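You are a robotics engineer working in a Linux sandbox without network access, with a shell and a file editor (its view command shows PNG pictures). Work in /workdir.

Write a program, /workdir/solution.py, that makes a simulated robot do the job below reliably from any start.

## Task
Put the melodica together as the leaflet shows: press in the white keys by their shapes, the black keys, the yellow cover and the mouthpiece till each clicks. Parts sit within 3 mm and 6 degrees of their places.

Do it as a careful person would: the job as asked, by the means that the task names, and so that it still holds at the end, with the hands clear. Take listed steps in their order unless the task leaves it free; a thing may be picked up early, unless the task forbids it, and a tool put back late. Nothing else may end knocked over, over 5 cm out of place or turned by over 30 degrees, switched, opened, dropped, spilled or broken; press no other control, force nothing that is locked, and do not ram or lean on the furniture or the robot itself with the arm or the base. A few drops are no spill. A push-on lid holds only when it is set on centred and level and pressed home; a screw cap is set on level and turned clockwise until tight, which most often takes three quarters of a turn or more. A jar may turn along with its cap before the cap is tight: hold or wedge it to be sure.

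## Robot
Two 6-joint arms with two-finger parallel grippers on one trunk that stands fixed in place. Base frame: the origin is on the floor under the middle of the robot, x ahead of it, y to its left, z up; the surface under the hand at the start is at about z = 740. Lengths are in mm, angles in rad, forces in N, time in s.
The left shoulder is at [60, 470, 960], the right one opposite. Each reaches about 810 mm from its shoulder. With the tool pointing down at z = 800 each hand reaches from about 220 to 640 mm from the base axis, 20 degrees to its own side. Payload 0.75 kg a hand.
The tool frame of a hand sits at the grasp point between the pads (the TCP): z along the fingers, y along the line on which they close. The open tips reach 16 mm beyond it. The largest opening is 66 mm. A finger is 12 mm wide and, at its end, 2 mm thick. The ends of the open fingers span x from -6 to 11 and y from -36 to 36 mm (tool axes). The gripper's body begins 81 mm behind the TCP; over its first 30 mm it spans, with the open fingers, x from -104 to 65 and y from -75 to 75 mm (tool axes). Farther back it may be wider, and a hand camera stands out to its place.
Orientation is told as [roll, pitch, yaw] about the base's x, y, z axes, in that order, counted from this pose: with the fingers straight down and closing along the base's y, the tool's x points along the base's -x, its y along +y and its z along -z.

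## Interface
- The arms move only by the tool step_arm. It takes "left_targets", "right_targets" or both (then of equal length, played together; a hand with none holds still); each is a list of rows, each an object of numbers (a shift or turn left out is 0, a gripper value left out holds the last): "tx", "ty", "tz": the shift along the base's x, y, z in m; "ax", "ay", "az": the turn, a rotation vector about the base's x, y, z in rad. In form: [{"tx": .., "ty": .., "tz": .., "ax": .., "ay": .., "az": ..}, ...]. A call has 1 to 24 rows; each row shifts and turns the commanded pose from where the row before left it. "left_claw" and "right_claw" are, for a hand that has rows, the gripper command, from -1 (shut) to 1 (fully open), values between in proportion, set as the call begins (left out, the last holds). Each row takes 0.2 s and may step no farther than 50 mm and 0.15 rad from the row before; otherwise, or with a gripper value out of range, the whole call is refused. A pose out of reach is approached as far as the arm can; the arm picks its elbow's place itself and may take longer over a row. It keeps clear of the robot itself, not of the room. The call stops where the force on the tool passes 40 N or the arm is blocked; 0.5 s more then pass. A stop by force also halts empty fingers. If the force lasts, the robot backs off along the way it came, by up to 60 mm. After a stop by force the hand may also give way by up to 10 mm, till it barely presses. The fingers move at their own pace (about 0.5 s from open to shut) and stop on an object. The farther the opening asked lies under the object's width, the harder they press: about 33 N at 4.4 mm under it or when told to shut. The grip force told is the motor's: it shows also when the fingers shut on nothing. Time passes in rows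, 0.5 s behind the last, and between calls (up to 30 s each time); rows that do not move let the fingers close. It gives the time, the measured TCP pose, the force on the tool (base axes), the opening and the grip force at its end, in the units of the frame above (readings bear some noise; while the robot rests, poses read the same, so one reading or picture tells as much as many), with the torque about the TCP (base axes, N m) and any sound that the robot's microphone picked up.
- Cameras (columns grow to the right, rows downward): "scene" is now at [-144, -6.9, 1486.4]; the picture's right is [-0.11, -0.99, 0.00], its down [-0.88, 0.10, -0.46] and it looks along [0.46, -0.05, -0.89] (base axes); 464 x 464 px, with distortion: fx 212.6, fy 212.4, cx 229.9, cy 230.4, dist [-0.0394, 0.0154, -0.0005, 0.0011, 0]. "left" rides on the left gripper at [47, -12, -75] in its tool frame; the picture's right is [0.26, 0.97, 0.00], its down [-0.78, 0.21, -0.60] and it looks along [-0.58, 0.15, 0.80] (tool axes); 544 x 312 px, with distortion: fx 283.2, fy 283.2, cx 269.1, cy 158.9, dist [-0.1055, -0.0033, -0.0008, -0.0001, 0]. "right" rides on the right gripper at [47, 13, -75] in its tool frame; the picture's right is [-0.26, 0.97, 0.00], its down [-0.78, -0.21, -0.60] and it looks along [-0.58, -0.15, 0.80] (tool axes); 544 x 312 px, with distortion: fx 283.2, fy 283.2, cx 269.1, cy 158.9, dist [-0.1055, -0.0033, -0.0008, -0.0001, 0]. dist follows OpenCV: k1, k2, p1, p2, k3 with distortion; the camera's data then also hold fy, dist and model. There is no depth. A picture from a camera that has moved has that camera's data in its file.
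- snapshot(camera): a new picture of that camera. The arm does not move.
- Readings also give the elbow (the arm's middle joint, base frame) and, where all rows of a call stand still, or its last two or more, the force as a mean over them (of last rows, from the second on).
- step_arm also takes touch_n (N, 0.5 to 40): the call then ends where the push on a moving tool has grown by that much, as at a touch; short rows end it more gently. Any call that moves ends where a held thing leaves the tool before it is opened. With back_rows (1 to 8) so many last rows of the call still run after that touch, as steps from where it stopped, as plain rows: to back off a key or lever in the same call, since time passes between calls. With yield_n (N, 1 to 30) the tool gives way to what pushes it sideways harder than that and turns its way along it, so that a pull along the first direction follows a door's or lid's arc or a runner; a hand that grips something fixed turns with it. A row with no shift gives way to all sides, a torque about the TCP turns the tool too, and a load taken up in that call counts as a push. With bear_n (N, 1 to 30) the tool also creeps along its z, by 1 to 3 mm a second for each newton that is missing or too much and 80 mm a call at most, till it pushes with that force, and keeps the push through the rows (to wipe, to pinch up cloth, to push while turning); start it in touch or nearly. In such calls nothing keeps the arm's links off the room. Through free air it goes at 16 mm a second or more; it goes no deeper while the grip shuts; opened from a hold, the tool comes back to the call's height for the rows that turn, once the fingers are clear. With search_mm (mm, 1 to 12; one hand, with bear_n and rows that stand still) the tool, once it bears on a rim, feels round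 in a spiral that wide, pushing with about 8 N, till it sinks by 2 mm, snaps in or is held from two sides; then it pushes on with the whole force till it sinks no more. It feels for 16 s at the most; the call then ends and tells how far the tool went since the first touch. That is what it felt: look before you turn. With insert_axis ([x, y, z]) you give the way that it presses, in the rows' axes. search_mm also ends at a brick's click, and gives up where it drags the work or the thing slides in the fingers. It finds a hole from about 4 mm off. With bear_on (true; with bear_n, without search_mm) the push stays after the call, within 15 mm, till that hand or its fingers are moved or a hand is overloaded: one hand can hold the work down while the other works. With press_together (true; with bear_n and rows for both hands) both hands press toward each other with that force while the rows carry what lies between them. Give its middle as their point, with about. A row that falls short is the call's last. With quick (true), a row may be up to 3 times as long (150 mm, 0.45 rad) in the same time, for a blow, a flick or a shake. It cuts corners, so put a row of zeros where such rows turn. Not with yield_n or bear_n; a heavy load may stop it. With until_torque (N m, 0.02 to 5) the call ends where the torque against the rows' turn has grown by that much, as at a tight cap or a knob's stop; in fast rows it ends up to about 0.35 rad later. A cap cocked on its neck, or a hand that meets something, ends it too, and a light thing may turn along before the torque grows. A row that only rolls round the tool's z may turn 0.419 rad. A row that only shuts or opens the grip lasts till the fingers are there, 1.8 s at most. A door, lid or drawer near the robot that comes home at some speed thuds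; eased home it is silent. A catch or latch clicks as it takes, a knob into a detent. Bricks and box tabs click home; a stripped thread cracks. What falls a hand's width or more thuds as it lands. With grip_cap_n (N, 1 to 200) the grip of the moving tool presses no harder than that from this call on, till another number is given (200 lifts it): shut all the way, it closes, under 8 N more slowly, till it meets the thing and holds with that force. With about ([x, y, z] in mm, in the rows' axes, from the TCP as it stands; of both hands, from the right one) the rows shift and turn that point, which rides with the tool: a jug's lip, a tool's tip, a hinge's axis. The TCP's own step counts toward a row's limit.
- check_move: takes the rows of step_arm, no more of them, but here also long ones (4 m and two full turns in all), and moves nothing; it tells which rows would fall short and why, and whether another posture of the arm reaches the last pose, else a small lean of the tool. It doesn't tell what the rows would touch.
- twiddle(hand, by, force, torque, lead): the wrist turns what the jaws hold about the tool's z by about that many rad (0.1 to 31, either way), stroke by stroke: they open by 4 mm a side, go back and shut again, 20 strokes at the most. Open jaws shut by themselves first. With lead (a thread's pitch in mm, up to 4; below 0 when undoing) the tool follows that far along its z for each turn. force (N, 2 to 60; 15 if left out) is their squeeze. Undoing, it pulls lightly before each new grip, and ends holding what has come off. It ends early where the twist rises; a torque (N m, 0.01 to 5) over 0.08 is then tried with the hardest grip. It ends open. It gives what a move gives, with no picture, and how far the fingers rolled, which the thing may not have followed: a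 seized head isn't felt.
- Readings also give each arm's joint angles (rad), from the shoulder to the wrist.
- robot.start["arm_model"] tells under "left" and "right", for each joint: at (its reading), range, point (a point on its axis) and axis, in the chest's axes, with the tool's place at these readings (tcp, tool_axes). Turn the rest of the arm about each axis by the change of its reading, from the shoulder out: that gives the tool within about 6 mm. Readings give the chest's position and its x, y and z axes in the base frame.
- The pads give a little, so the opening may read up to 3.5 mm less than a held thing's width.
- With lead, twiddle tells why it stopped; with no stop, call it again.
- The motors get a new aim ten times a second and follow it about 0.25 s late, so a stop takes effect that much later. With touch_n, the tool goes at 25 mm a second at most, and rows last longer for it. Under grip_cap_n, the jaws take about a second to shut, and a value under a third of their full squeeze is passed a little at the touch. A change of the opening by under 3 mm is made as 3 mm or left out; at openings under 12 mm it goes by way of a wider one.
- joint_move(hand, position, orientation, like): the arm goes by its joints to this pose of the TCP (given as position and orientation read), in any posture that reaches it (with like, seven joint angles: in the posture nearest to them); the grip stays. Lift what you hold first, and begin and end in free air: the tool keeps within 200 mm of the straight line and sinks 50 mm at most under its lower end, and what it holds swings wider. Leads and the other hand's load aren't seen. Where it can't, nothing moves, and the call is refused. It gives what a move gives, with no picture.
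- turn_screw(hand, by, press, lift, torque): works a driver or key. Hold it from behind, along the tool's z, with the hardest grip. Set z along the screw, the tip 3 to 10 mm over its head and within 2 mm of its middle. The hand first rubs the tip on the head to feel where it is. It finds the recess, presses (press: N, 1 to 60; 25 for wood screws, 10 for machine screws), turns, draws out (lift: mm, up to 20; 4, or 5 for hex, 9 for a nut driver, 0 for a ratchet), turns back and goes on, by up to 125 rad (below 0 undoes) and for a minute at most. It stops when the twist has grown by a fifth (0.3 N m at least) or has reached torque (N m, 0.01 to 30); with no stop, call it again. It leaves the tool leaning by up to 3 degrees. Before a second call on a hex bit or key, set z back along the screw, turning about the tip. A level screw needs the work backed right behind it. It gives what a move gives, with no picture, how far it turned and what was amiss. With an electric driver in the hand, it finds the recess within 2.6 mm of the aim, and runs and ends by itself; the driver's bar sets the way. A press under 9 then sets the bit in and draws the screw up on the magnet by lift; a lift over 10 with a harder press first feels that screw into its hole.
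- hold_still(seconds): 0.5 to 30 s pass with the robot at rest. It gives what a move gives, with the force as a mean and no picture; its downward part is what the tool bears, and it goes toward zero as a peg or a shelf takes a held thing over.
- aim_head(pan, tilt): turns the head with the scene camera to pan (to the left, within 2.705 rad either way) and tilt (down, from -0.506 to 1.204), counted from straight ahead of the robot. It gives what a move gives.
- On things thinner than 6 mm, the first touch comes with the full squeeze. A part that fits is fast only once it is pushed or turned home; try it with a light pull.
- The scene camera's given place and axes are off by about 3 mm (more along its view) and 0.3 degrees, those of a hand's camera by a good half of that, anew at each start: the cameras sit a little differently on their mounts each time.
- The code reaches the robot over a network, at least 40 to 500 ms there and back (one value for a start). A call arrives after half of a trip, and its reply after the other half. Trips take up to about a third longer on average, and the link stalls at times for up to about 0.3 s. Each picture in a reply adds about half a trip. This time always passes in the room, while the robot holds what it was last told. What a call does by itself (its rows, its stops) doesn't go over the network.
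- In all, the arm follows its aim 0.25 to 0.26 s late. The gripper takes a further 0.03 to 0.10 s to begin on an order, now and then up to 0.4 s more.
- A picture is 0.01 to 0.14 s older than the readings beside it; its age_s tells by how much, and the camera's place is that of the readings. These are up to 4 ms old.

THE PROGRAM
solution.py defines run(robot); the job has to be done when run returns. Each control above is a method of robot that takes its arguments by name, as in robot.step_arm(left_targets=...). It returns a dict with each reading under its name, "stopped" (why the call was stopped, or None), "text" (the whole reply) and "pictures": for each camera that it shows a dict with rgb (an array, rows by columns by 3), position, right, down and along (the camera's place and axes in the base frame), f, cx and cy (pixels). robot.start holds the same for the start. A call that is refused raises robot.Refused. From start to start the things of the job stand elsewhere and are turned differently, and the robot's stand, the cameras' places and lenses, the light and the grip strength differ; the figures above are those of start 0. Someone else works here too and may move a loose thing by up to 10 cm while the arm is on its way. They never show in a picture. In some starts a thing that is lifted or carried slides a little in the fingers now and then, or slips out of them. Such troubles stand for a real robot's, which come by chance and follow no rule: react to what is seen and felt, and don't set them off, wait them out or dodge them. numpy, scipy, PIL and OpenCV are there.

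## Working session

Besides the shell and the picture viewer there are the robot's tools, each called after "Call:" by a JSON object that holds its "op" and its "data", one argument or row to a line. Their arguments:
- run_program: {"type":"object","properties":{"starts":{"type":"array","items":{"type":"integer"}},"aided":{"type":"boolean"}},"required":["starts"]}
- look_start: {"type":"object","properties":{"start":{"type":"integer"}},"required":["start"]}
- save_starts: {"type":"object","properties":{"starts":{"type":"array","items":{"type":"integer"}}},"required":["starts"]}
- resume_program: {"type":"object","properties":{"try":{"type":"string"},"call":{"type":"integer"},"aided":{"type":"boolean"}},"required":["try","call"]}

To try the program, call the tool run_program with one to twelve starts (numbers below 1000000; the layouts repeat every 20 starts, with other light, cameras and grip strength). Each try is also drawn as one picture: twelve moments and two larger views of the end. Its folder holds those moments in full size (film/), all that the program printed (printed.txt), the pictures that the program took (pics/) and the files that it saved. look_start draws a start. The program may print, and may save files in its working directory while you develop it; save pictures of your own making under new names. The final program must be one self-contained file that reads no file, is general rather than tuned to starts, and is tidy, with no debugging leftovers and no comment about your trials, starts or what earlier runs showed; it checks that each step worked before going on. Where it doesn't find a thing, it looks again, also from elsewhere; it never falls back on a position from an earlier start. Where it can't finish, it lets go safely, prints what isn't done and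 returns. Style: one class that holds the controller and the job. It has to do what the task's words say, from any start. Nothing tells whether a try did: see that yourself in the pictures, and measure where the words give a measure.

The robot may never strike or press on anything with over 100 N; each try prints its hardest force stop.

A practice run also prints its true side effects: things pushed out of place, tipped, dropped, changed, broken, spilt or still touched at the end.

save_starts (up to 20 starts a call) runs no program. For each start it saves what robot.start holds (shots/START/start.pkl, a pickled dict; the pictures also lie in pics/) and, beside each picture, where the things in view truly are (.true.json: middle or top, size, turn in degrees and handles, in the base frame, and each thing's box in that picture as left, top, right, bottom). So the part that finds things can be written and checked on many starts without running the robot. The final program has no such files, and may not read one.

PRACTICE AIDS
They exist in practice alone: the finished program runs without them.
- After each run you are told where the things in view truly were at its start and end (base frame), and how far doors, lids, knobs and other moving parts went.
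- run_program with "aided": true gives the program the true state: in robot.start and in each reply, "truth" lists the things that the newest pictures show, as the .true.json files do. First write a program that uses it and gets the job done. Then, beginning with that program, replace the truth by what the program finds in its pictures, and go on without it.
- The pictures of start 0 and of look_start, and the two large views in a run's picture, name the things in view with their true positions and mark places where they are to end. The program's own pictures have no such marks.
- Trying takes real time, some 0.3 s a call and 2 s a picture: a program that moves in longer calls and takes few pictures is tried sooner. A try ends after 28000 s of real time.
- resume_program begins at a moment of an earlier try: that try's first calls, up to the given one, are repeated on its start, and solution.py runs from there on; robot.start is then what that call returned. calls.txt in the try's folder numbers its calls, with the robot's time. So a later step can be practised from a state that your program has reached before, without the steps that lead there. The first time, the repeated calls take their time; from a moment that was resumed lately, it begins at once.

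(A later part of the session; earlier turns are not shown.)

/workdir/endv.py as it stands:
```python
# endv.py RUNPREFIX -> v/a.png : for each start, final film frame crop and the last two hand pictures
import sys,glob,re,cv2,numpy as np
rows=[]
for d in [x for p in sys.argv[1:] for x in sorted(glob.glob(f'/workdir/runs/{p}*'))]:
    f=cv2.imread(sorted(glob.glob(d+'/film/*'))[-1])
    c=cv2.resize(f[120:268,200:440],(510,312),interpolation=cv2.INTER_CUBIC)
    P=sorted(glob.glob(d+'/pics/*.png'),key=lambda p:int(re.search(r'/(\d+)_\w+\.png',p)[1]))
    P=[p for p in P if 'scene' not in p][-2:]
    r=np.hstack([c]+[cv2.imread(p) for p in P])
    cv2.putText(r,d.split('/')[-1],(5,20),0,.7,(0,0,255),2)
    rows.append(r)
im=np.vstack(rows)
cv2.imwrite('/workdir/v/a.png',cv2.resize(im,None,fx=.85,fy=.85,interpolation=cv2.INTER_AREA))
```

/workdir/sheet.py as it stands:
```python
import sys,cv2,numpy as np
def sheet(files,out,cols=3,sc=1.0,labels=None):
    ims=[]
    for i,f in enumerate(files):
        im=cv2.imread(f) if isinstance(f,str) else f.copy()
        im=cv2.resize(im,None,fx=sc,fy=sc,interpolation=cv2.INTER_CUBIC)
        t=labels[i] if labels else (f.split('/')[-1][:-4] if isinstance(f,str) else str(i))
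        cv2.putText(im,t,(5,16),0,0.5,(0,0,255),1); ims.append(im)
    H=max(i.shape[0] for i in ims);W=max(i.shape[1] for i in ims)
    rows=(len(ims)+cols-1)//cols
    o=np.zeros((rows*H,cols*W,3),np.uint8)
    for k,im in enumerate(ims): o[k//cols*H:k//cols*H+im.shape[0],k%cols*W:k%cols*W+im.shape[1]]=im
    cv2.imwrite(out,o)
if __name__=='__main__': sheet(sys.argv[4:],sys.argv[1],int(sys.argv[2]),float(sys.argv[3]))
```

Call:
{"op": "run_program", "data": {
  "starts": [1102,1105,1107,1108,1109,1110,1111,1114,1115,1116,1118,1120]
}}

```text
start 1102: the program ran to its end; ended at 1676 s after 1119 calls; force stops 0; side effects: none; picture: runs/065_start1102/film.png
truly, at the start (base frame, mm): melodica body middle [503.0, -18.0, 758.0], turned -90.0 degrees; white melodica key middle [398.0, -378.0, 758.0], turned -90.0 degrees; white melodica key middle [398.0, -243.0, 758.0], turned -90.0 degrees; white melodica key middle [538.0, -333.0, 758.0], turned -90.0 degrees; white melodica key middle [394.0, -439.0, 758.0], turned -74.0 degrees; white melodica key middle [398.0, -288.0, 758.0], turned -90.0 degrees; white melodica key middle [538.0, -378.0, 758.0], turned -90.0 degrees; white melodica key middle [519.0, -200.0, 750.0], turned 92.0 degrees; white melodica key middle [398.0, -333.0, 758.0], turned -90.0 degrees; white melodica key middle [615.0, -485.0, 750.0], turned 81.0 degrees; white melodica key middle [538.0, -288.0, 758.0], turned -90.0 degrees; black melodica key middle [595.0, 381.0, 748.0], turned 147.0 degrees; black melodica key middle [390.0, 335.0, 745.0], turned -175.0 degrees; black melodica key middle [582.0, 265.0, 763.0], turned -123.0 degrees; black melodica key middle [525.0, 242.0, 750.0], turned -48.0 degrees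; black melodica key middle [461.0, 416.0, 745.0], turned -58.0 degrees
truly, at the end (base frame, mm): melodica body middle [500.0, -10.0, 758.0], turned -89.0 degrees; white melodica key middle [491.0, 87.0, 765.0], turned -89.0 degrees; white melodica key middle [492.0, 1.0, 766.0], turned -89.0 degrees; white melodica key middle [494.0, -106.0, 765.0], turned -89.0 degrees; white melodica key middle [493.0, -63.0, 765.0], turned -89.0 degrees; white melodica key middle [491.0, 66.0, 766.0], turned -89.0 degrees; white melodica key middle [493.0, -20.0, 766.0], turned -89.0 degrees; white melodica key middle [492.0, 44.0, 766.0], turned -89.0 degrees; white melodica key middle [492.0, 23.0, 766.0], turned -89.0 degrees; white melodica key middle [494.0, -85.0, 766.0], turned -89.0 degrees; white melodica key middle [493.0, -42.0, 766.0], turned -89.0 degrees; black melodica key middle [516.0, -9.0, 770.0], turned -89.0 degrees; black melodica key middle [516.0, -31.0, 770.0], turned -89.0 degrees; black melodica key middle [514.0, 77.0, 770.0], turned -89.0 degrees; black melodica key middle [517.0, -95.0, 770.0], turned -89.0 degrees; black melodica key middle [516.0, 12.0, 770.0], turned -89.0 degrees
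Part 4, at 539 s: the part slipped out of the fingers.
All parts are in place.

start 1105: the program ran to its end; ended at 1624 s after 1245 calls; force stops 0; side effects: none; picture: runs/065_start1105/film.png
truly, at the start (base frame, mm): melodica body middle [422.0, 69.0, 758.0], turned 96.0 degrees; white melodica key middle [352.0, -384.0, 758.0], turned -85.0 degrees; white melodica key middle [340.0, -249.0, 758.0], turned -85.0 degrees; white melodica key middle [487.0, -326.0, 758.0], turned -85.0 degrees; white melodica key middle [356.0, -429.0, 758.0], turned -85.0 degrees; white melodica key middle [243.0, -312.0, 750.0], turned 0.0 degrees; white melodica key middle [491.0, -371.0, 758.0], turned -85.0 degrees; white melodica key middle [479.0, -237.0, 758.0], turned -85.0 degrees; white melodica key middle [348.0, -339.0, 758.0], turned -85.0 degrees; white melodica key middle [335.0, -527.0, 750.0], turned 75.0 degrees; white melodica key middle [483.0, -282.0, 758.0], turned -85.0 degrees; black melodica key middle [446.0, 420.0, 745.0], turned -162.0 degrees; black melodica key middle [285.0, 335.0, 745.0], turned -40.0 degrees; black melodica key middle [562.0, 302.0, 763.0], turned -63.0 degrees; black melodica key middle [611.0, 280.0, 750.0], turned 32.0 degrees; black melodica key middle [574.0, 433.0, 750.0], turned 147.0 degrees
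truly, at the end (base frame, mm): melodica body middle [421.0, 62.0, 758.0], turned 95.0 degrees; white melodica key middle [431.0, 30.0, 766.0], turned 95.0 degrees; white melodica key middle [435.0, -13.0, 766.0], turned 95.0 degrees; white melodica key middle [433.0, 9.0, 766.0], turned 95.0 degrees; white melodica key middle [423.0, 116.0, 766.0], turned 95.0 degrees; white melodica key middle [421.0, 137.0, 766.0], turned 95.0 degrees; white melodica key middle [429.0, 52.0, 766.0], turned 95.0 degrees; white melodica key middle [425.0, 95.0, 766.0], turned 95.0 degrees; white melodica key middle [437.0, -34.0, 766.0], turned 95.0 degrees; white melodica key middle [427.0, 73.0, 766.0], turned 95.0 degrees; white melodica key middle [420.0, 159.0, 766.0], turned 95.0 degrees; black melodica key middle [406.0, 60.0, 770.0], turned 95.0 degrees; black melodica key middle [400.0, 125.0, 770.0], turned 95.0 degrees; black melodica key middle [413.0, -25.0, 770.0], turned 95.0 degrees; black melodica key middle [398.0, 146.0, 770.0], turned 95.0 degrees; black melodica key middle [403.0, 82.0, 770.0], turned 95.0 degrees
Part 18, at 1472 s: the part has missed its seat.
All parts are in place.

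start 1107: the program ran to its end; ended at 1933 s after 1088 calls; force stops 0; side effects: none; picture: runs/065_start1107/film.png
truly, at the start (base frame, mm): melodica body middle [503.0, -32.0, 758.0], turned -92.0 degrees; white melodica key middle [422.0, -462.0, 758.0], turned -94.0 degrees; white melodica key middle [429.0, -313.0, 758.0], turned 91.0 degrees; white melodica key middle [565.0, -428.0, 758.0], turned -94.0 degrees; white melodica key middle [419.0, -507.0, 758.0], turned -94.0 degrees; white melodica key middle [428.0, -373.0, 758.0], turned -94.0 degrees; white melodica key middle [561.0, -472.0, 758.0], turned -94.0 degrees; white melodica key middle [571.0, -338.0, 758.0], turned -94.0 degrees; white melodica key middle [425.0, -418.0, 758.0], turned -94.0 degrees; white melodica key middle [469.0, -587.0, 750.0], turned 70.0 degrees; white melodica key middle [568.0, -383.0, 758.0], turned -94.0 degrees; black melodica key middle [389.0, 338.0, 745.0], turned 83.0 degrees; black melodica key middle [505.0, 254.0, 748.0], turned 179.0 degrees; black melodica key middle [562.0, 209.0, 763.0], turned -91.0 degrees; black melodica key middle [561.0, 164.0, 763.0], turned -91.0 degrees; black melodica key middle [545.0, 407.0, 745.0], turned -75.0 degrees
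truly, at the end (base frame, mm): melodica body middle [494.0, -28.0, 758.0], turned -91.0 degrees; white melodica key middle [486.0, 5.0, 765.0], turned -91.0 degrees; white melodica key middle [486.0, -17.0, 766.0], turned -91.0 degrees; white melodica key middle [485.0, -124.0, 766.0], turned -91.0 degrees; white melodica key middle [487.0, 69.0, 766.0], turned -91.0 degrees; white melodica key middle [487.0, 48.0, 765.0], turned -91.0 degrees; white melodica key middle [485.0, -103.0, 765.0], turned -91.0 degrees; white melodica key middle [486.0, 26.0, 765.0], turned -91.0 degrees; white melodica key middle [485.0, -81.0, 765.0], turned -91.0 degrees; white melodica key middle [486.0, -38.0, 766.0], turned -91.0 degrees; white melodica key middle [485.0, -60.0, 766.0], turned -91.0 degrees; black melodica key middle [509.0, -49.0, 770.0], turned -91.0 degrees; black melodica key middle [510.0, -6.0, 770.0], turned -91.0 degrees; black melodica key middle [509.0, 37.0, 770.0], turned -91.0 degrees; black melodica key middle [510.0, 58.0, 770.0], turned -91.0 degrees; black melodica key middle [509.0, -28.0, 770.0], turned -91.0 degrees
Part 17, at 1566 s: the part slipped out of the fingers.
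All parts are in place.

start 1108: the program ran to its end; ended at 1616 s after 1044 calls; force stops 0; side effects: none; picture: runs/065_start1108/film.png
truly, at the start (base frame, mm): melodica body middle [453.0, -18.0, 758.0], turned -90.0 degrees; white melodica key middle [311.0, -391.0, 758.0], turned -84.0 degrees; white melodica key middle [297.0, -257.0, 758.0], turned -84.0 degrees; white melodica key middle [472.0, -327.0, 759.0], turned 101.0 degrees; white melodica key middle [399.0, -547.0, 750.0], turned 92.0 degrees; white melodica key middle [302.0, -302.0, 758.0], turned -84.0 degrees; white melodica key middle [451.0, -377.0, 758.0], turned -84.0 degrees; white melodica key middle [437.0, -243.0, 758.0], turned -84.0 degrees; white melodica key middle [288.0, -357.0, 758.0], turned -85.0 degrees; white melodica key middle [592.0, -461.0, 750.0], turned -157.0 degrees; white melodica key middle [441.0, -288.0, 758.0], turned -84.0 degrees; black melodica key middle [396.0, 466.0, 745.0], turned 126.0 degrees; black melodica key middle [364.0, 355.0, 745.0], turned -36.0 degrees; black melodica key middle [435.0, 295.0, 763.0], turned -90.0 degrees; black melodica key middle [460.0, 219.0, 747.0], turned -90.0 degrees; black melodica key middle [646.0, 447.0, 745.0], turned -128.0 degrees
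truly, at the end (base frame, mm): melodica body middle [439.0, -7.0, 758.0], turned -88.0 degrees; white melodica key middle [428.0, 89.0, 765.0], turned -88.0 degrees; white melodica key middle [429.0, 68.0, 766.0], turned -88.0 degrees; white melodica key middle [432.0, -40.0, 766.0], turned -88.0 degrees; white melodica key middle [430.0, 25.0, 766.0], turned -88.0 degrees; white melodica key middle [433.0, -83.0, 766.0], turned -88.0 degrees; white melodica key middle [431.0, -18.0, 766.0], turned -88.0 degrees; white melodica key middle [429.0, 46.0, 766.0], turned -88.0 degrees; white melodica key middle [432.0, -61.0, 765.0], turned -88.0 degrees; white melodica key middle [431.0, 3.0, 766.0], turned -88.0 degrees; white melodica key middle [434.0, -104.0, 766.0], turned -88.0 degrees; black melodica key middle [454.0, -7.0, 770.0], turned -88.0 degrees; black melodica key middle [453.0, 15.0, 770.0], turned -88.0 degrees; black melodica key middle [452.0, 58.0, 770.0], turned -88.0 degrees; black melodica key middle [455.0, -28.0, 770.0], turned -88.0 degrees; black melodica key middle [456.0, -71.0, 770.0], turned -88.0 degrees
All parts are in place.

start 1109: the program ran to its end; ended at 1518 s after 1059 calls; force stops 1, the hardest at 40 N; side effects: none; picture: runs/065_start1109/film.png
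truly, at the start (base frame, mm): melodica body middle [453.0, -18.0, 758.0], turned -90.0 degrees; white melodica key middle [348.0, -378.0, 758.0], turned -90.0 degrees; white melodica key middle [253.0, -262.0, 750.0], turned -172.0 degrees; white melodica key middle [488.0, -333.0, 758.0], turned -90.0 degrees; white melodica key middle [372.0, -522.0, 750.0], turned 164.0 degrees; white melodica key middle [348.0, -288.0, 758.0], turned -90.0 degrees; white melodica key middle [488.0, -378.0, 758.0], turned -90.0 degrees; white melodica key middle [488.0, -243.0, 758.0], turned -90.0 degrees; white melodica key middle [348.0, -333.0, 758.0], turned -90.0 degrees; white melodica key middle [512.0, -459.0, 754.0], turned 59.0 degrees; white melodica key middle [488.0, -288.0, 758.0], turned -90.0 degrees; black melodica key middle [399.0, 420.0, 745.0], turned 142.0 degrees; black melodica key middle [457.0, 320.0, 762.0], turned 117.0 degrees; black melodica key middle [468.0, 261.0, 750.0], turned 8.0 degrees; black melodica key middle [475.0, 177.0, 745.0], turned 143.0 degrees; black melodica key middle [588.0, 437.0, 745.0], turned 108.0 degrees
truly, at the end (base frame, mm): melodica body middle [447.0, -8.0, 758.0], turned -91.0 degrees; white melodica key middle [440.0, 89.0, 765.0], turned -91.0 degrees; white melodica key middle [438.0, -83.0, 766.0], turned -91.0 degrees; white melodica key middle [438.0, -105.0, 765.0], turned -91.0 degrees; white melodica key middle [439.0, 24.0, 766.0], turned -91.0 degrees; white melodica key middle [439.0, -19.0, 766.0], turned -91.0 degrees; white melodica key middle [439.0, 3.0, 765.0], turned -91.0 degrees; white melodica key middle [440.0, 46.0, 766.0], turned -91.0 degrees; white melodica key middle [438.0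, -62.0, 765.0], turned -91.0 degrees; white melodica key middle [440.0, 67.0, 766.0], turned -91.0 degrees; white melodica key middle [439.0, -40.0, 766.0], turned -91.0 degrees; black melodica key middle [462.0, 13.0, 770.0], turned -91.0 degrees; black melodica key middle [463.0, 78.0, 770.0], turned -91.0 degrees; black melodica key middle [462.0, -30.0, 770.0], turned -91.0 degrees; black melodica key middle [463.0, 56.0, 770.0], turned -91.0 degrees; black melodica key middle [462.0, -8.0, 770.0], turned -91.0 degrees
All parts are in place.

start 1110: the program ran to its end; ended at 2095 s after 1210 calls; force stops 0; side effects: none; picture: runs/065_start1110/film.png
truly, at the start (base frame, mm): melodica body middle [486.0, -42.0, 758.0], turned -105.0 degrees; white melodica key middle [337.0, -384.0, 758.0], turned -88.0 degrees; white melodica key middle [333.0, -249.0, 758.0], turned -88.0 degrees; white melodica key middle [476.0, -334.0, 758.0], turned -88.0 degrees; white melodica key middle [305.0, -544.0, 750.0], turned 111.0 degrees; white melodica key middle [335.0, -294.0, 758.0], turned -88.0 degrees; white melodica key middle [513.0, -403.0, 757.0], turned 91.0 degrees; white melodica key middle [497.0, -227.0, 758.0], turned -82.0 degrees; white melodica key middle [336.0, -339.0, 758.0], turned -88.0 degrees; white melodica key middle [550.0, -503.0, 750.0], turned -81.0 degrees; white melodica key middle [511.0, -291.0, 757.0], turned 84.0 degrees; black melodica key middle [437.0, 502.0, 745.0], turned 8.0 degrees; black melodica key middle [366.0, 299.0, 750.0], turned 9.0 degrees; black melodica key middle [387.0, 215.0, 761.0], turned 112.0 degrees; black melodica key middle [417.0, 185.0, 763.0], turned -83.0 degrees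; black melodica key middle [593.0, 493.0, 745.0], turned -135.0 degrees
truly, at the end (base frame, mm): melodica body middle [493.0, -41.0, 758.0], turned -105.0 degrees; white melodica key middle [471.0, -91.0, 766.0], turned -105.0 degrees; white melodica key middle [488.0, -29.0, 766.0], turned -105.0 degrees; white melodica key middle [460.0, -133.0, 766.0], turned -105.0 degrees; white melodica key middle [494.0, -8.0, 766.0], turned -105.0 degrees; white melodica key middle [505.0, 33.0, 766.0], turned -105.0 degrees; white melodica key middle [465.0, -112.0, 766.0], turned -105.0 degrees; white melodica key middle [477.0, -70.0, 766.0], turned -105.0 degrees; white melodica key middle [511.0, 54.0, 766.0], turned -105.0 degrees; white melodica key middle [482.0, -50.0, 765.0], turned -105.0 degrees; white melodica key middle [500.0, 12.0, 765.0], turned -105.0 degrees; black melodica key middle [513.0, -25.0, 770.0], turned -105.0 degrees; black melodica key middle [485.0, -128.0, 770.0], turned -105.0 degrees; black melodica key middle [530.0, 38.0, 770.0], turned -105.0 degrees; black melodica key middle [524.0, 17.0, 770.0], turned -105.0 degrees; black melodica key middle [507.0, -45.0, 770.0], turned -105.0 degrees
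Part 1, at 386 s: the part has missed its seat.
All parts are in place.

start 1111: the program ran to its end; ended at 1889 s after 1379 calls; force stops 0; side effects: none; picture: runs/065_start1111/film.png
truly, at the start (base frame, mm): melodica body middle [414.0, -108.0, 758.0], turned 90.0 degrees; white melodica key middle [348.0, -478.0, 758.0], turned -90.0 degrees; white melodica key middle [240.0, -331.0, 750.0], turned -174.0 degrees; white melodica key middle [537.0, -427.0, 756.0], turned -93.0 degrees; white melodica key middle [388.0, -620.0, 750.0], turned 130.0 degrees; white melodica key middle [348.0, -388.0, 758.0], turned -90.0 degrees; white melodica key middle [488.0, -478.0, 758.0], turned -90.0 degrees; white melodica key middle [422.0, -290.0, 750.0], turned -91.0 degrees; white melodica key middle [348.0, -433.0, 758.0], turned -90.0 degrees; white melodica key middle [488.0, -523.0, 758.0], turned -90.0 degrees; white melodica key middle [488.0, -388.0, 758.0], turned -90.0 degrees; black melodica key middle [387.0, 328.0, 748.0], turned 178.0 degrees; black melodica key middle [314.0, 242.0, 745.0], turned 98.0 degrees; black melodica key middle [433.0, 204.0, 763.0], turned -92.0 degrees; black melodica key middle [407.0, 147.0, 761.0], turned 104.0 degrees; black melodica key middle [525.0, 364.0, 745.0], turned -51.0 degrees
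truly, at the end (base frame, mm): melodica body middle [415.0, -117.0, 758.0], turned 90.0 degrees; white melodica key middle [423.0, -149.0, 766.0], turned 90.0 degrees; white melodica key middle [422.0, -41.0, 766.0], turned 90.0 degrees; white melodica key middle [422.0, -84.0, 766.0], turned 90.0 degrees; white melodica key middle [422.0, -63.0, 766.0], turned 90.0 degrees; white melodica key middle [422.0, -106.0, 765.0], turned 90.0 degrees; white melodica key middle [423.0, -192.0, 765.0], turned 90.0 degrees; white melodica key middle [422.0, -20.0, 766.0], turned 90.0 degrees; white melodica key middle [423.0, -213.0, 766.0], turned 90.0 degrees; white melodica key middle [423.0, -127.0, 766.0], turned 90.0 degrees; white melodica key middle [423.0, -170.0, 766.0], turned 90.0 degrees; black melodica key middle [400.0, -95.0, 770.0], turned 90.0 degrees; black melodica key middle [400.0, -181.0, 770.0], turned 90.0 degrees; black melodica key middle [399.0, -31.0, 770.0], turned 90.0 degrees; black melodica key middle [400.0, -138.0, 770.0], turned 90.0 degrees; black melodica key middle [400.0, -203.0, 770.0], turned 90.0 degrees
Part 1, at 235 s: the part is not where it was.
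Part 17, at 1695 s: the part did not find its seat.
All parts are in place.

start 1114: the program ran to its end; ended at 1369 s after 999 calls; force stops 0; side effects: none; picture: runs/065_start1114/film.png
truly, at the start (base frame, mm): melodica body middle [403.0, -118.0, 758.0], turned -90.0 degrees; white melodica key middle [305.0, -468.0, 758.0], turned -85.0 degrees; white melodica key middle [294.0, -333.0, 758.0], turned -85.0 degrees; white melodica key middle [543.0, -415.0, 750.0], turned 7.0 degrees; white melodica key middle [317.0, -614.0, 750.0], turned -152.0 degrees; white melodica key middle [297.0, -378.0, 758.0], turned -85.0 degrees; white melodica key middle [445.0, -456.0, 758.0], turned -85.0 degrees; white melodica key middle [433.0, -321.0, 758.0], turned -85.0 degrees; white melodica key middle [301.0, -423.0, 758.0], turned -85.0 degrees; white melodica key middle [421.0, -522.0, 758.0], turned 130.0 degrees; white melodica key middle [437.0, -366.0, 758.0], turned -85.0 degrees; black melodica key middle [407.0, 323.0, 763.0], turned -85.0 degrees; black melodica key middle [411.0, 278.0, 763.0], turned -85.0 degrees; black melodica key middle [302.0, 170.0, 745.0], turned 13.0 degrees; black melodica key middle [380.0, 87.0, 745.0], turned 150.0 degrees; black melodica key middle [471.0, 356.0, 749.0], turned 95.0 degrees
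truly, at the end (base frame, mm): melodica body middle [399.0, -130.0, 758.0], turned -90.0 degrees; white melodica key middle [392.0, -184.0, 766.0], turned -90.0 degrees; white melodica key middle [391.0, -141.0, 765.0], turned -90.0 degrees; white melodica key middle [392.0, -227.0, 766.0], turned -90.0 degrees; white melodica key middle [391.0, -33.0, 766.0], turned -90.0 degrees; white melodica key middle [392.0, -205.0, 766.0], turned -90.0 degrees; white melodica key middle [391.0, -119.0, 765.0], turned -90.0 degrees; white melodica key middle [391.0, -76.0, 765.0], turned -90.0 degrees; white melodica key middle [391.0, -98.0, 766.0], turned -90.0 degrees; white melodica key middle [391.0, -55.0, 766.0], turned -90.0 degrees; white melodica key middle [391.0, -162.0, 766.0], turned -90.0 degrees; black melodica key middle [414.0, -108.0, 770.0], turned -90.0 degrees; black melodica key middle [415.0, -151.0, 770.0], turned -90.0 degrees; black melodica key middle [414.0, -65.0, 770.0], turned -90.0 degrees; black melodica key middle [415.0, -216.0, 770.0], turned -90.0 degrees; black melodica key middle [414.0, -130.0, 770.0], turned -90.0 degrees
Part 12, at 691 s: the part is not where it was.
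Part 13, at 818 s: the part is not where it was.
Part 14, at 904 s: the part is not where it was.
All parts are in place.

start 1115: the program ran to its end; ended at 1897 s after 1303 calls; force stops 0; side effects: none; picture: runs/065_start1115/film.png
truly, at the start (base frame, mm): melodica body middle [414.0, 70.0, 758.0], turned -96.0 degrees; white melodica key middle [331.0, -352.0, 758.0], turned -91.0 degrees; white melodica key middle [346.0, -178.0, 750.0], turned -100.0 degrees; white melodica key middle [472.0, -310.0, 758.0], turned -91.0 degrees; white melodica key middle [329.0, -397.0, 758.0], turned -91.0 degrees; white melodica key middle [333.0, -262.0, 758.0], turned -91.0 degrees; white melodica key middle [470.0, -355.0, 758.0], turned -91.0 degrees; white melodica key middle [474.0, -221.0, 758.0], turned -91.0 degrees; white melodica key middle [332.0, -307.0, 758.0], turned -91.0 degrees; white melodica key middle [476.0, -481.0, 750.0], turned -85.0 degrees; white melodica key middle [473.0, -266.0, 758.0], turned -91.0 degrees; black melodica key middle [199.0, 276.0, 745.0], turned -19.0 degrees; black melodica key middle [385.0, 339.0, 763.0], turned -90.0 degrees; black melodica key middle [385.0, 294.0, 763.0], turned -90.0 degrees; black melodica key middle [385.0, 249.0, 763.0], turned -90.0 degrees; black melodica key middle [504.0, 444.0, 745.0], turned -35.0 degrees
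truly, at the end (base frame, mm): melodica body middle [417.0, 75.0, 758.0], turned -95.0 degrees; white melodica key middle [412.0, 108.0, 766.0], turned -95.0 degrees; white melodica key middle [416.0, 151.0, 765.0], turned -95.0 degrees; white melodica key middle [402.0, -20.0, 766.0], turned -95.0 degrees; white melodica key middle [417.0, 172.0, 766.0], turned -95.0 degrees; white melodica key middle [404.0, 1.0, 766.0], turned -95.0 degrees; white melodica key middle [409.0, 65.0, 765.0], turned -95.0 degrees; white melodica key middle [414.0, 130.0, 765.0], turned -95.0 degrees; white melodica key middle [405.0, 22.0, 766.0], turned -95.0 degrees; white melodica key middle [411.0, 87.0, 766.0], turned -95.0 degrees; white melodica key middle [407.0, 44.0, 766.0], turned -95.0 degrees; black melodica key middle [428.0, 10.0, 770.0], turned -95.0 degrees; black melodica key middle [433.0, 74.0, 770.0], turned -95.0 degrees; black melodica key middle [426.0, -12.0, 770.0], turned -95.0 degrees; black melodica key middle [438.0, 138.0, 770.0], turned -95.0 degrees; black melodica key middle [431.0, 53.0, 770.0], turned -95.0 degrees
Part 18, at 1693 s: the part did not stay in its seat.
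All parts are in place.

start 1116: the program ran to its end; ended at 2133 s after 1389 calls; force stops 0; side effects: none; picture: runs/065_start1116/film.png
truly, at the start (base frame, mm): melodica body middle [493.0, -29.0, 758.0], turned 73.0 degrees; white melodica key middle [392.0, -413.0, 758.0], turned -88.0 degrees; white melodica key middle [388.0, -278.0, 758.0], turned -88.0 degrees; white melodica key middle [530.0, -364.0, 758.0], turned -88.0 degrees; white melodica key middle [496.0, -564.0, 750.0], turned 4.0 degrees; white melodica key middle [389.0, -323.0, 758.0], turned -88.0 degrees; white melodica key middle [532.0, -409.0, 758.0], turned -88.0 degrees; white melodica key middle [556.0, -272.0, 758.0], turned -96.0 degrees; white melodica key middle [391.0, -368.0, 758.0], turned -88.0 degrees; white melodica key middle [591.0, -509.0, 751.0], turned -88.0 degrees; white melodica key middle [529.0, -319.0, 758.0], turned -88.0 degrees; black melodica key middle [476.0, 426.0, 745.0], turned -23.0 degrees; black melodica key middle [472.0, 287.0, 763.0], turned -92.0 degrees; black melodica key middle [470.0, 242.0, 763.0], turned -92.0 degrees; black melodica key middle [469.0, 197.0, 763.0], turned -92.0 degrees; black melodica key middle [690.0, 245.0, 745.0], turned -50.0 degrees
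truly, at the end (base frame, mm): melodica body middle [478.0, -19.0, 758.0], turned 74.0 degrees; white melodica key middle [476.0, -52.0, 766.0], turned 74.0 degrees; white melodica key middle [482.0, -31.0, 766.0], turned 74.0 degrees; white melodica key middle [470.0, -72.0, 766.0], turned 74.0 degrees; white melodica key middle [459.0, -114.0, 766.0], turned 74.0 degrees; white melodica key middle [464.0, -93.0, 766.0], turned 74.0 degrees; white melodica key middle [506.0, 52.0, 766.0], turned 74.0 degrees; white melodica key middle [494.0, 10.0, 766.0], turned 74.0 degrees; white melodica key middle [500.0, 31.0, 765.0], turned 74.0 degrees; white melodica key middle [488.0, -10.0, 766.0], turned 74.0 degrees; white melodica key middle [512.0, 73.0, 766.0], turned 74.0 degrees; black melodica key middle [463.0, -14.0, 770.0], turned 74.0 degrees; black melodica key middle [457.0, -35.0, 770.0], turned 74.0 degrees; black melodica key middle [446.0, -76.0, 770.0], turned 74.0 degrees; black melodica key middle [440.0, -97.0, 770.0], turned 74.0 degrees; black melodica key middle [487.0, 68.0, 770.0], turned 74.0 degrees
Part 15, at 1304 s: the fingers missed the part.
Part 17, at 1748 s: the part is not where it was.
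Part 17, at 1756 s: the part is not where it was.
Part 17, at 1823 s: the part is not where it was.
Part 17, at 1834 s: the part is not where it was.
All parts are in place.

start 1118: the program ran to its end; ended at 1738 s after 1131 calls; force stops 0; side effects: none; picture: runs/065_start1118/film.png
truly, at the start (base frame, mm): melodica body middle [425.0, -47.0, 758.0], turned 84.0 degrees; white melodica key middle [317.0, -436.0, 758.0], turned 102.0 degrees; white melodica key middle [326.0, -243.0, 758.0], turned -95.0 degrees; white melodica key middle [458.0, -344.0, 758.0], turned -95.0 degrees; white melodica key middle [355.0, -517.0, 750.0], turned 119.0 degrees; white melodica key middle [295.0, -285.0, 758.0], turned 96.0 degrees; white melodica key middle [433.0, -386.0, 758.0], turned 77.0 degrees; white melodica key middle [466.0, -255.0, 758.0], turned -95.0 degrees; white melodica key middle [318.0, -332.0, 758.0], turned -95.0 degrees; white melodica key middle [597.0, -405.0, 750.0], turned -39.0 degrees; white melodica key middle [462.0, -300.0, 758.0], turned -95.0 degrees; black melodica key middle [572.0, 490.0, 745.0], turned -96.0 degrees; black melodica key middle [419.0, 368.0, 763.0], turned 112.0 degrees; black melodica key middle [429.0, 310.0, 763.0], turned -103.0 degrees; black melodica key middle [462.0, 177.0, 745.0], turned 98.0 degrees; black melodica key middle [660.0, 458.0, 745.0], turned 83.0 degrees
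truly, at the end (base frame, mm): melodica body middle [422.0, -53.0, 758.0], turned 84.0 degrees; white melodica key middle [435.0, -1.0, 766.0], turned 84.0 degrees; white melodica key middle [428.0, -65.0, 766.0], turned 84.0 degrees; white melodica key middle [433.0, -22.0, 765.0], turned 84.0 degrees; white melodica key middle [426.0, -86.0, 765.0], turned 84.0 degrees; white melodica key middle [438.0, 21.0, 766.0], turned 84.0 degrees; white melodica key middle [421.0, -129.0, 766.0], turned 84.0 degrees; white melodica key middle [440.0, 42.0, 765.0], turned 84.0 degrees; white melodica key middle [419.0, -150.0, 765.0], turned 84.0 degrees; white melodica key middle [431.0, -43.0, 766.0], turned 84.0 degrees; white melodica key middle [424.0, -108.0, 765.0], turned 84.0 degrees; black melodica key middle [398.0, -137.0, 770.0], turned 84.0 degrees; black melodica key middle [407.0, -52.0, 770.0], turned 84.0 degrees; black melodica key middle [400.0, -116.0, 770.0], turned 84.0 degrees; black melodica key middle [410.0, -30.0, 770.0], turned 84.0 degrees; black melodica key middle [416.0, 34.0, 770.0], turned 84.0 degrees
All parts are in place.

start 1120: the program ran to its end; ended at 1579 s after 1182 calls; force stops 0; side effects: none; picture: runs/065_start1120/film.png
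truly, at the start (base frame, mm): melodica body middle [430.0, -65.0, 758.0], turned -94.0 degrees; white melodica key middle [348.0, -378.0, 758.0], turned -90.0 degrees; white melodica key middle [348.0, -243.0, 758.0], turned -90.0 degrees; white melodica key middle [488.0, -333.0, 758.0], turned -90.0 degrees; white melodica key middle [373.0, -497.0, 750.0], turned 67.0 degrees; white melodica key middle [348.0, -288.0, 758.0], turned -90.0 degrees; white melodica key middle [488.0, -378.0, 758.0], turned -90.0 degrees; white melodica key middle [488.0, -243.0, 758.0], turned -90.0 degrees; white melodica key middle [348.0, -333.0, 758.0], turned -90.0 degrees; white melodica key middle [505.0, -489.0, 753.0], turned 12.0 degrees; white melodica key middle [488.0, -288.0, 758.0], turned -90.0 degrees; black melodica key middle [612.0, 443.0, 748.0], turned 76.0 degrees; black melodica key middle [567.0, 380.0, 762.0], turned -58.0 degrees; black melodica key middle [288.0, 209.0, 745.0], turned 2.0 degrees; black melodica key middle [531.0, 143.0, 745.0], turned 113.0 degrees; black melodica key middle [703.0, 405.0, 749.0], turned 40.0 degrees
truly, at the end (base frame, mm): melodica body middle [420.0, -51.0, 758.0], turned -97.0 degrees; white melodica key middle [406.0, -103.0, 766.0], turned -97.0 degrees; white melodica key middle [421.0, 25.0, 766.0], turned -97.0 degrees; white melodica key middle [408.0, -82.0, 766.0], turned -97.0 degrees; white melodica key middle [424.0, 46.0, 766.0], turned -97.0 degrees; white melodica key middle [411.0, -60.0, 766.0], turned -97.0 degrees; white melodica key middle [413.0, -39.0, 765.0], turned -97.0 degrees; white melodica key middle [418.0, 4.0, 766.0], turned -97.0 degrees; white melodica key middle [416.0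, -18.0, 766.0], turned -97.0 degrees; white melodica key middle [403.0, -124.0, 765.0], turned -97.0 degrees; white melodica key middle [400.0, -146.0, 765.0], turned -97.0 degrees; black melodica key middle [435.0, -53.0, 770.0], turned -97.0 degrees; black melodica key middle [445.0, 33.0, 770.0], turned -97.0 degrees; black melodica key middle [437.0, -31.0, 770.0], turned -97.0 degrees; black melodica key middle [432.0, -74.0, 770.0], turned -97.0 degrees; black melodica key middle [425.0, -138.0, 770.0], turned -97.0 degrees
Part 1, at 253 s: the part slipped out of the fingers.
Part 4, at 434 s: the part has missed its seat.
Part 8, at 654 s: the part has missed its seat.
Part 12, at 918 s: the left hand was stopped.
All parts are in place.
```

```bash
cd /workdir && python endv.py '065_start110[2578]' && cp v/a.png v/a1.png && python endv.py '065_start1109' '065_start111[014]' && cp v/a.png v/a2.png && python endv.py '065_start111[568]' '065_start1120' && cp v/a.png v/a3.png; ls runs/065_start1116; head -5 runs/065_start1116/calls.txt; cat rp.py
```

```text
calls.txt
film
film.png
pics
printed.txt
solution.py
1 0.1 s snapshot
2 2.5 s step_arm
3 4.3 s step_arm
4 4.5 s snapshot
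5 5.7 s step_arm
# rebuild calibration and views of a built run from its stored pictures
import os
os.environ['OMP_NUM_THREADS']=os.environ['OPENBLAS_NUM_THREADS']='1'
from exp4 import *
class Tape:
    def __init__(s,run):
        d='/workdir/runs/'+run; s.n=0; s.Refused=ZeroDivisionError
        snaps=[int(l.split()[0]) for l in open(d+'/calls.txt') if 'snapshot' in l]
        pics=sorted([f for f in glob.glob(d+'/pics/*.png') if not os.path.basename(f).startswith('000_')],key=lambda f:int(os.path.basename(f).split('_')[0]))
        s.pics=dict(zip(snaps,pics)); s.start=pickle.load(open('/workdir/shots/%s/start.pkl'%run.split('start')[1],'rb'))
    def peek(s): return s.pics[min(k for k in s.pics if k>s.n)].split('_')[-1][:-4]
    def snapshot(s,camera):
        assert s.peek()==camera,(s.n,camera); s.n=min(k for k in s.pics if k>s.n); p=s.pics[s.n]
        return dict(pictures={camera:json.load(open(p[:-3]+'json'))|dict(rgb=cv2.imread(p)[...,::-1].copy())})
class R(X):
    def note(s,*a,views=None,**k):
        if views: s.last=views
        if s.verbose: print(fmt(a))
    verbose=False
    def park(s,h): s.arms[h].q=backward(h,shifted(s.read_tool(h),(0,SIDE[h]*450,0)))
    def grip(s,h,o,*a): s.reading[h+'_width']=o
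    def tour(s,h,tools):
        V=[]
        while len(V)<len(tools) and s.robot.peek()==h: V.append(s.look(h))
        return V
    def sweep(s,h): s.park(OTHER[h]); s.grip(h,66); return s.tour(h,range(99))
    def views(s,a,b):
        V=[]
        for k in s.robot.pics:
            if a<=k<=b:
                s.robot.n=k-1; h=s.robot.peek(); s.park(OTHER[h]); s.grip(h,66); V.append(s.look(h))
        return V
def replay(run):
    f=f'/workdir/v/rp_{run}.pkl'
    if os.path.exists(f):
        s=R.__new__(R); vars(s).update(pickle.load(open(f,'rb'))); s.robot=Tape(run); s.reading=s.robot.start; return s
    s=R(Tape(run)); s.calibrate(); s.take_stock(); pickle.dump(state(s),open(f,'wb')); return s
if __name__=='__main__':
    s=replay(sys.argv[1]); print(s.table,s.mat.pose[:3,3],s.mat.half,yaw_of(s.mat.pose)); print([fmt((p.kind,centre_of(p),p.share)) for p in s.parts if p.kind not in TAIL])
    print(' '.join('%d%s'%(k,p.split('_')[-1][0]) for k,p in s.robot.pics.items() if 830<k<850 or 950<k<1130))
```

View /workdir/v/a1.png

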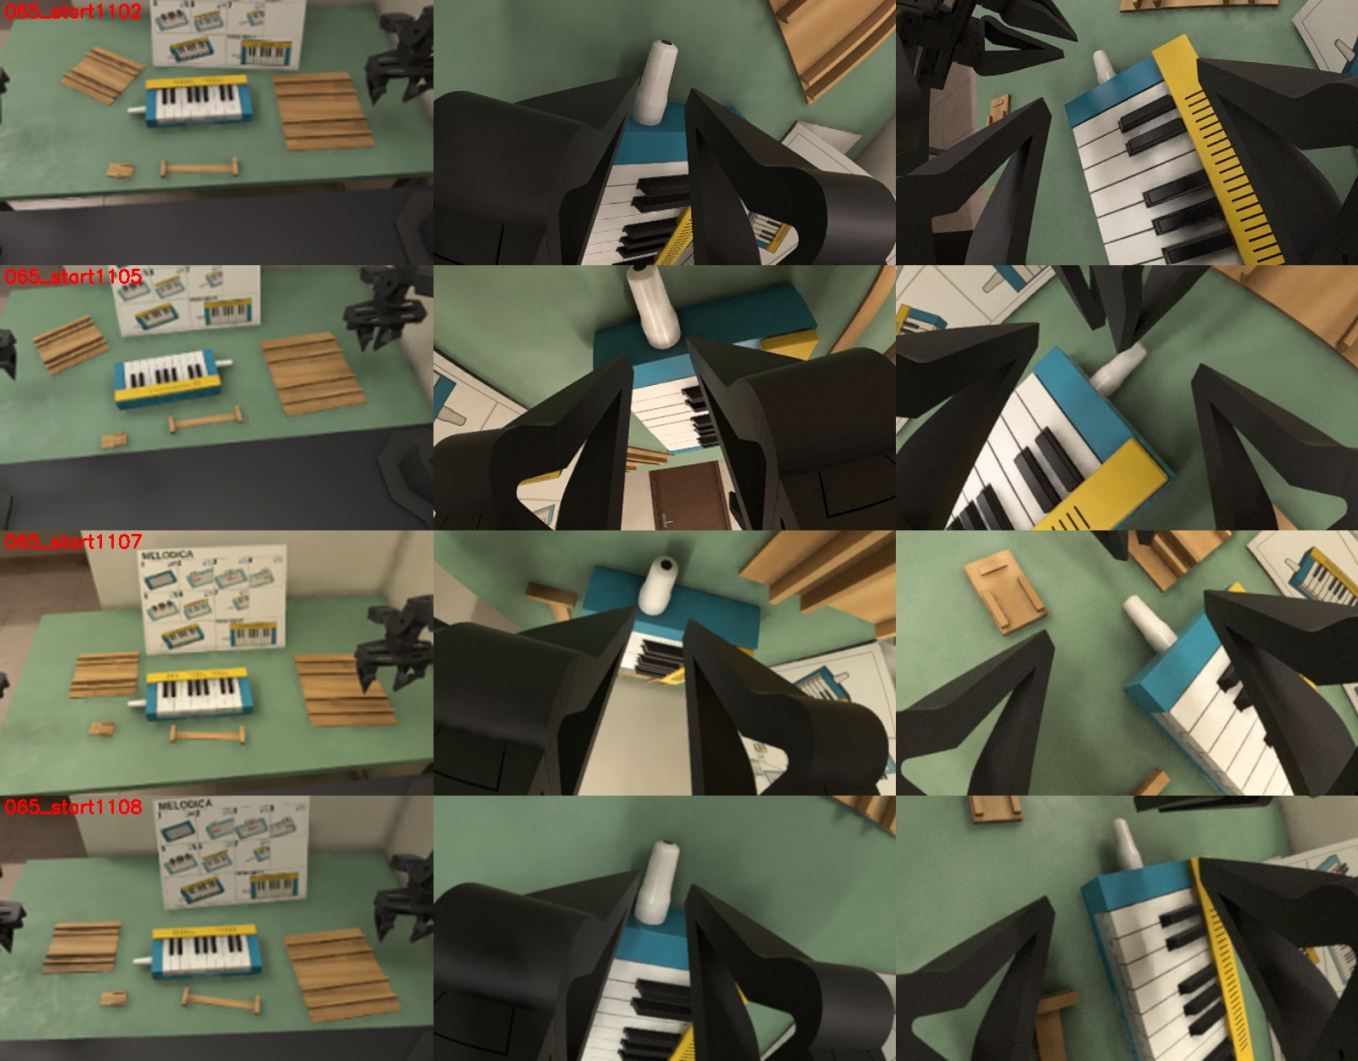

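View /workdir/v/a2.png

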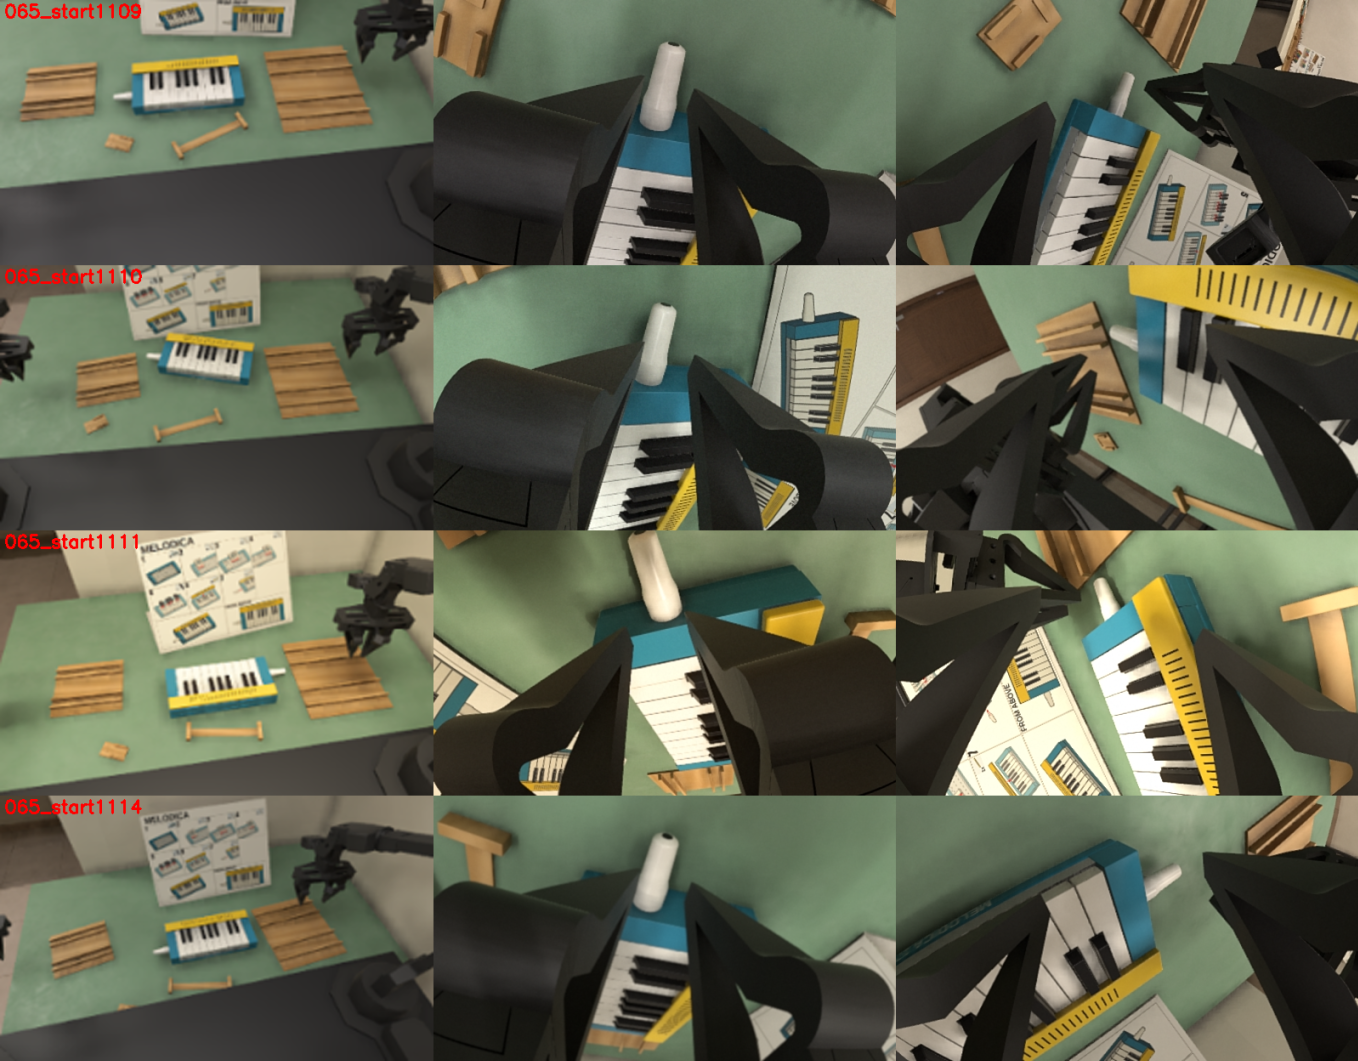

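View /workdir/v/a3.png

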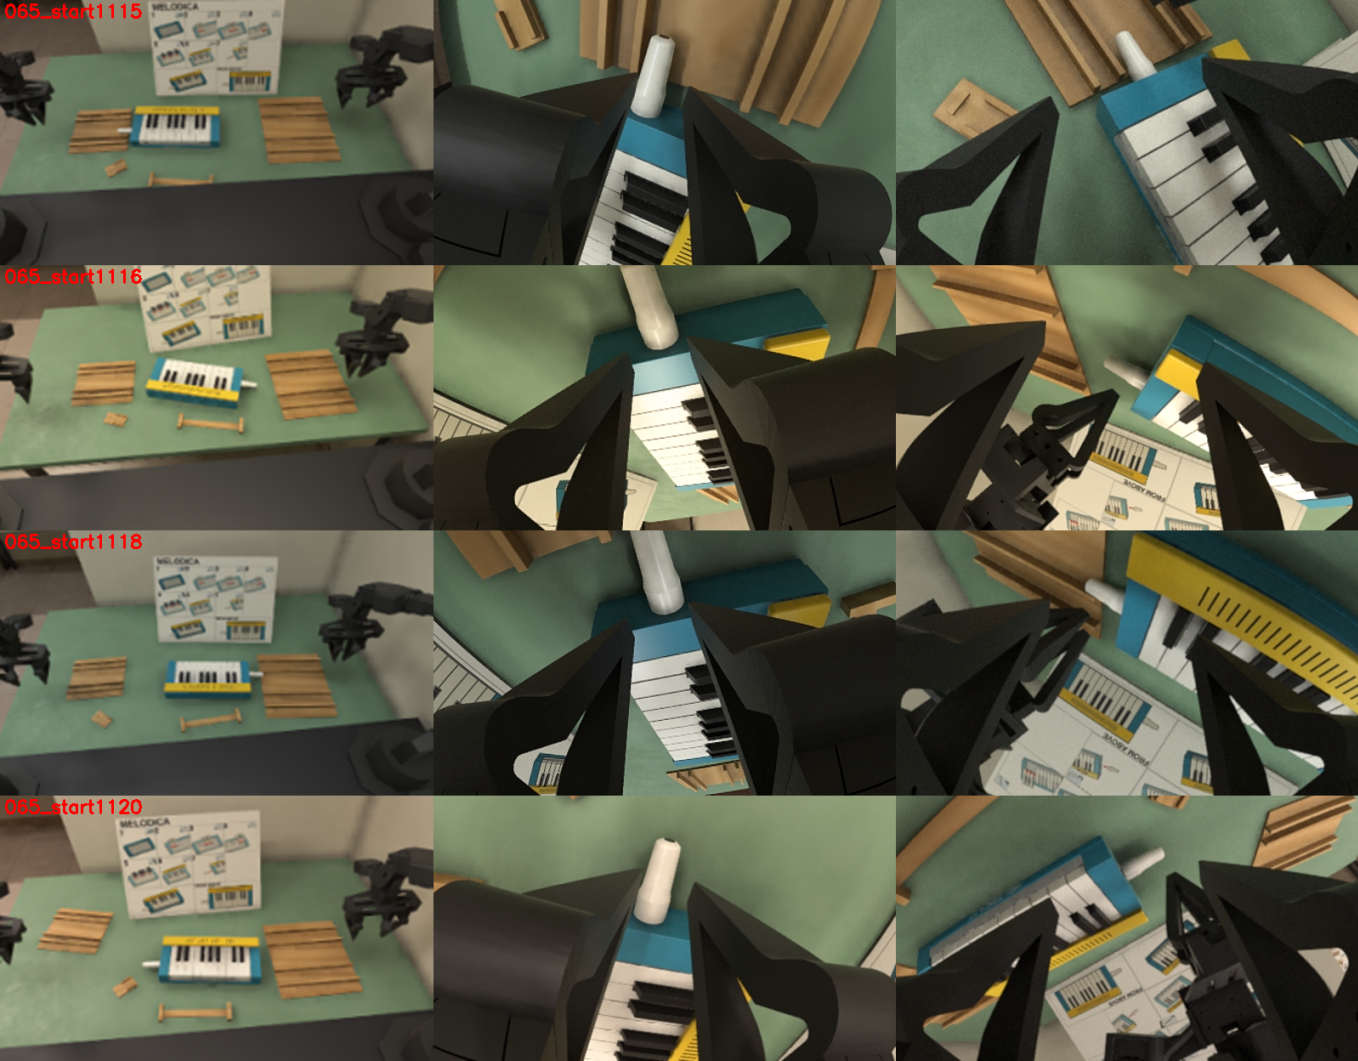

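```bash
cd /workdir && cat pt.py; cat runs/065_start1115/printed.txt; python pt.py 065_start1115 1640 1700 && cp v/a.png v/a1.png; python pt.py 065_start1105 1400 1475 && cp v/a.png v/a2.png; python -c "
import cv2
for f in ('a1','a2'): print(cv2.imread('v/%s.png'%f).shape)"
```

```text
# pt.py RUN t0 t1 [step]
import sys,glob,os
from sheet import sheet
run='runs/'+sys.argv[1]; A=list(map(float,sys.argv[2:]))
snaps=[(int(l.split()[0]),float(l.split()[1])) for l in open(run+'/calls.txt') if 'snapshot' in l]
pics=sorted([f for f in glob.glob(run+'/pics/*.png') if not os.path.basename(f).startswith('000_')],key=lambda f:int(os.path.basename(f).split('_')[0]))
S=[(n,t,p) for (n,t),p in zip(snaps,pics) if any(a<t<b for a,b in zip(A[::2],A[1::2]))][::int(os.environ.get('ST',1))][:42]
sheet([p for n,t,p in S],'v/a.png',6,float(os.environ.get('SC',0.5)),['%d %s %d'%(n,p.split('_')[-1][0],t) for n,t,p in S])
Part 18, at 1693 s: the part did not stay in its seat.
All parts are in place.
(696, 1632, 3)
(780, 1632, 3)
```

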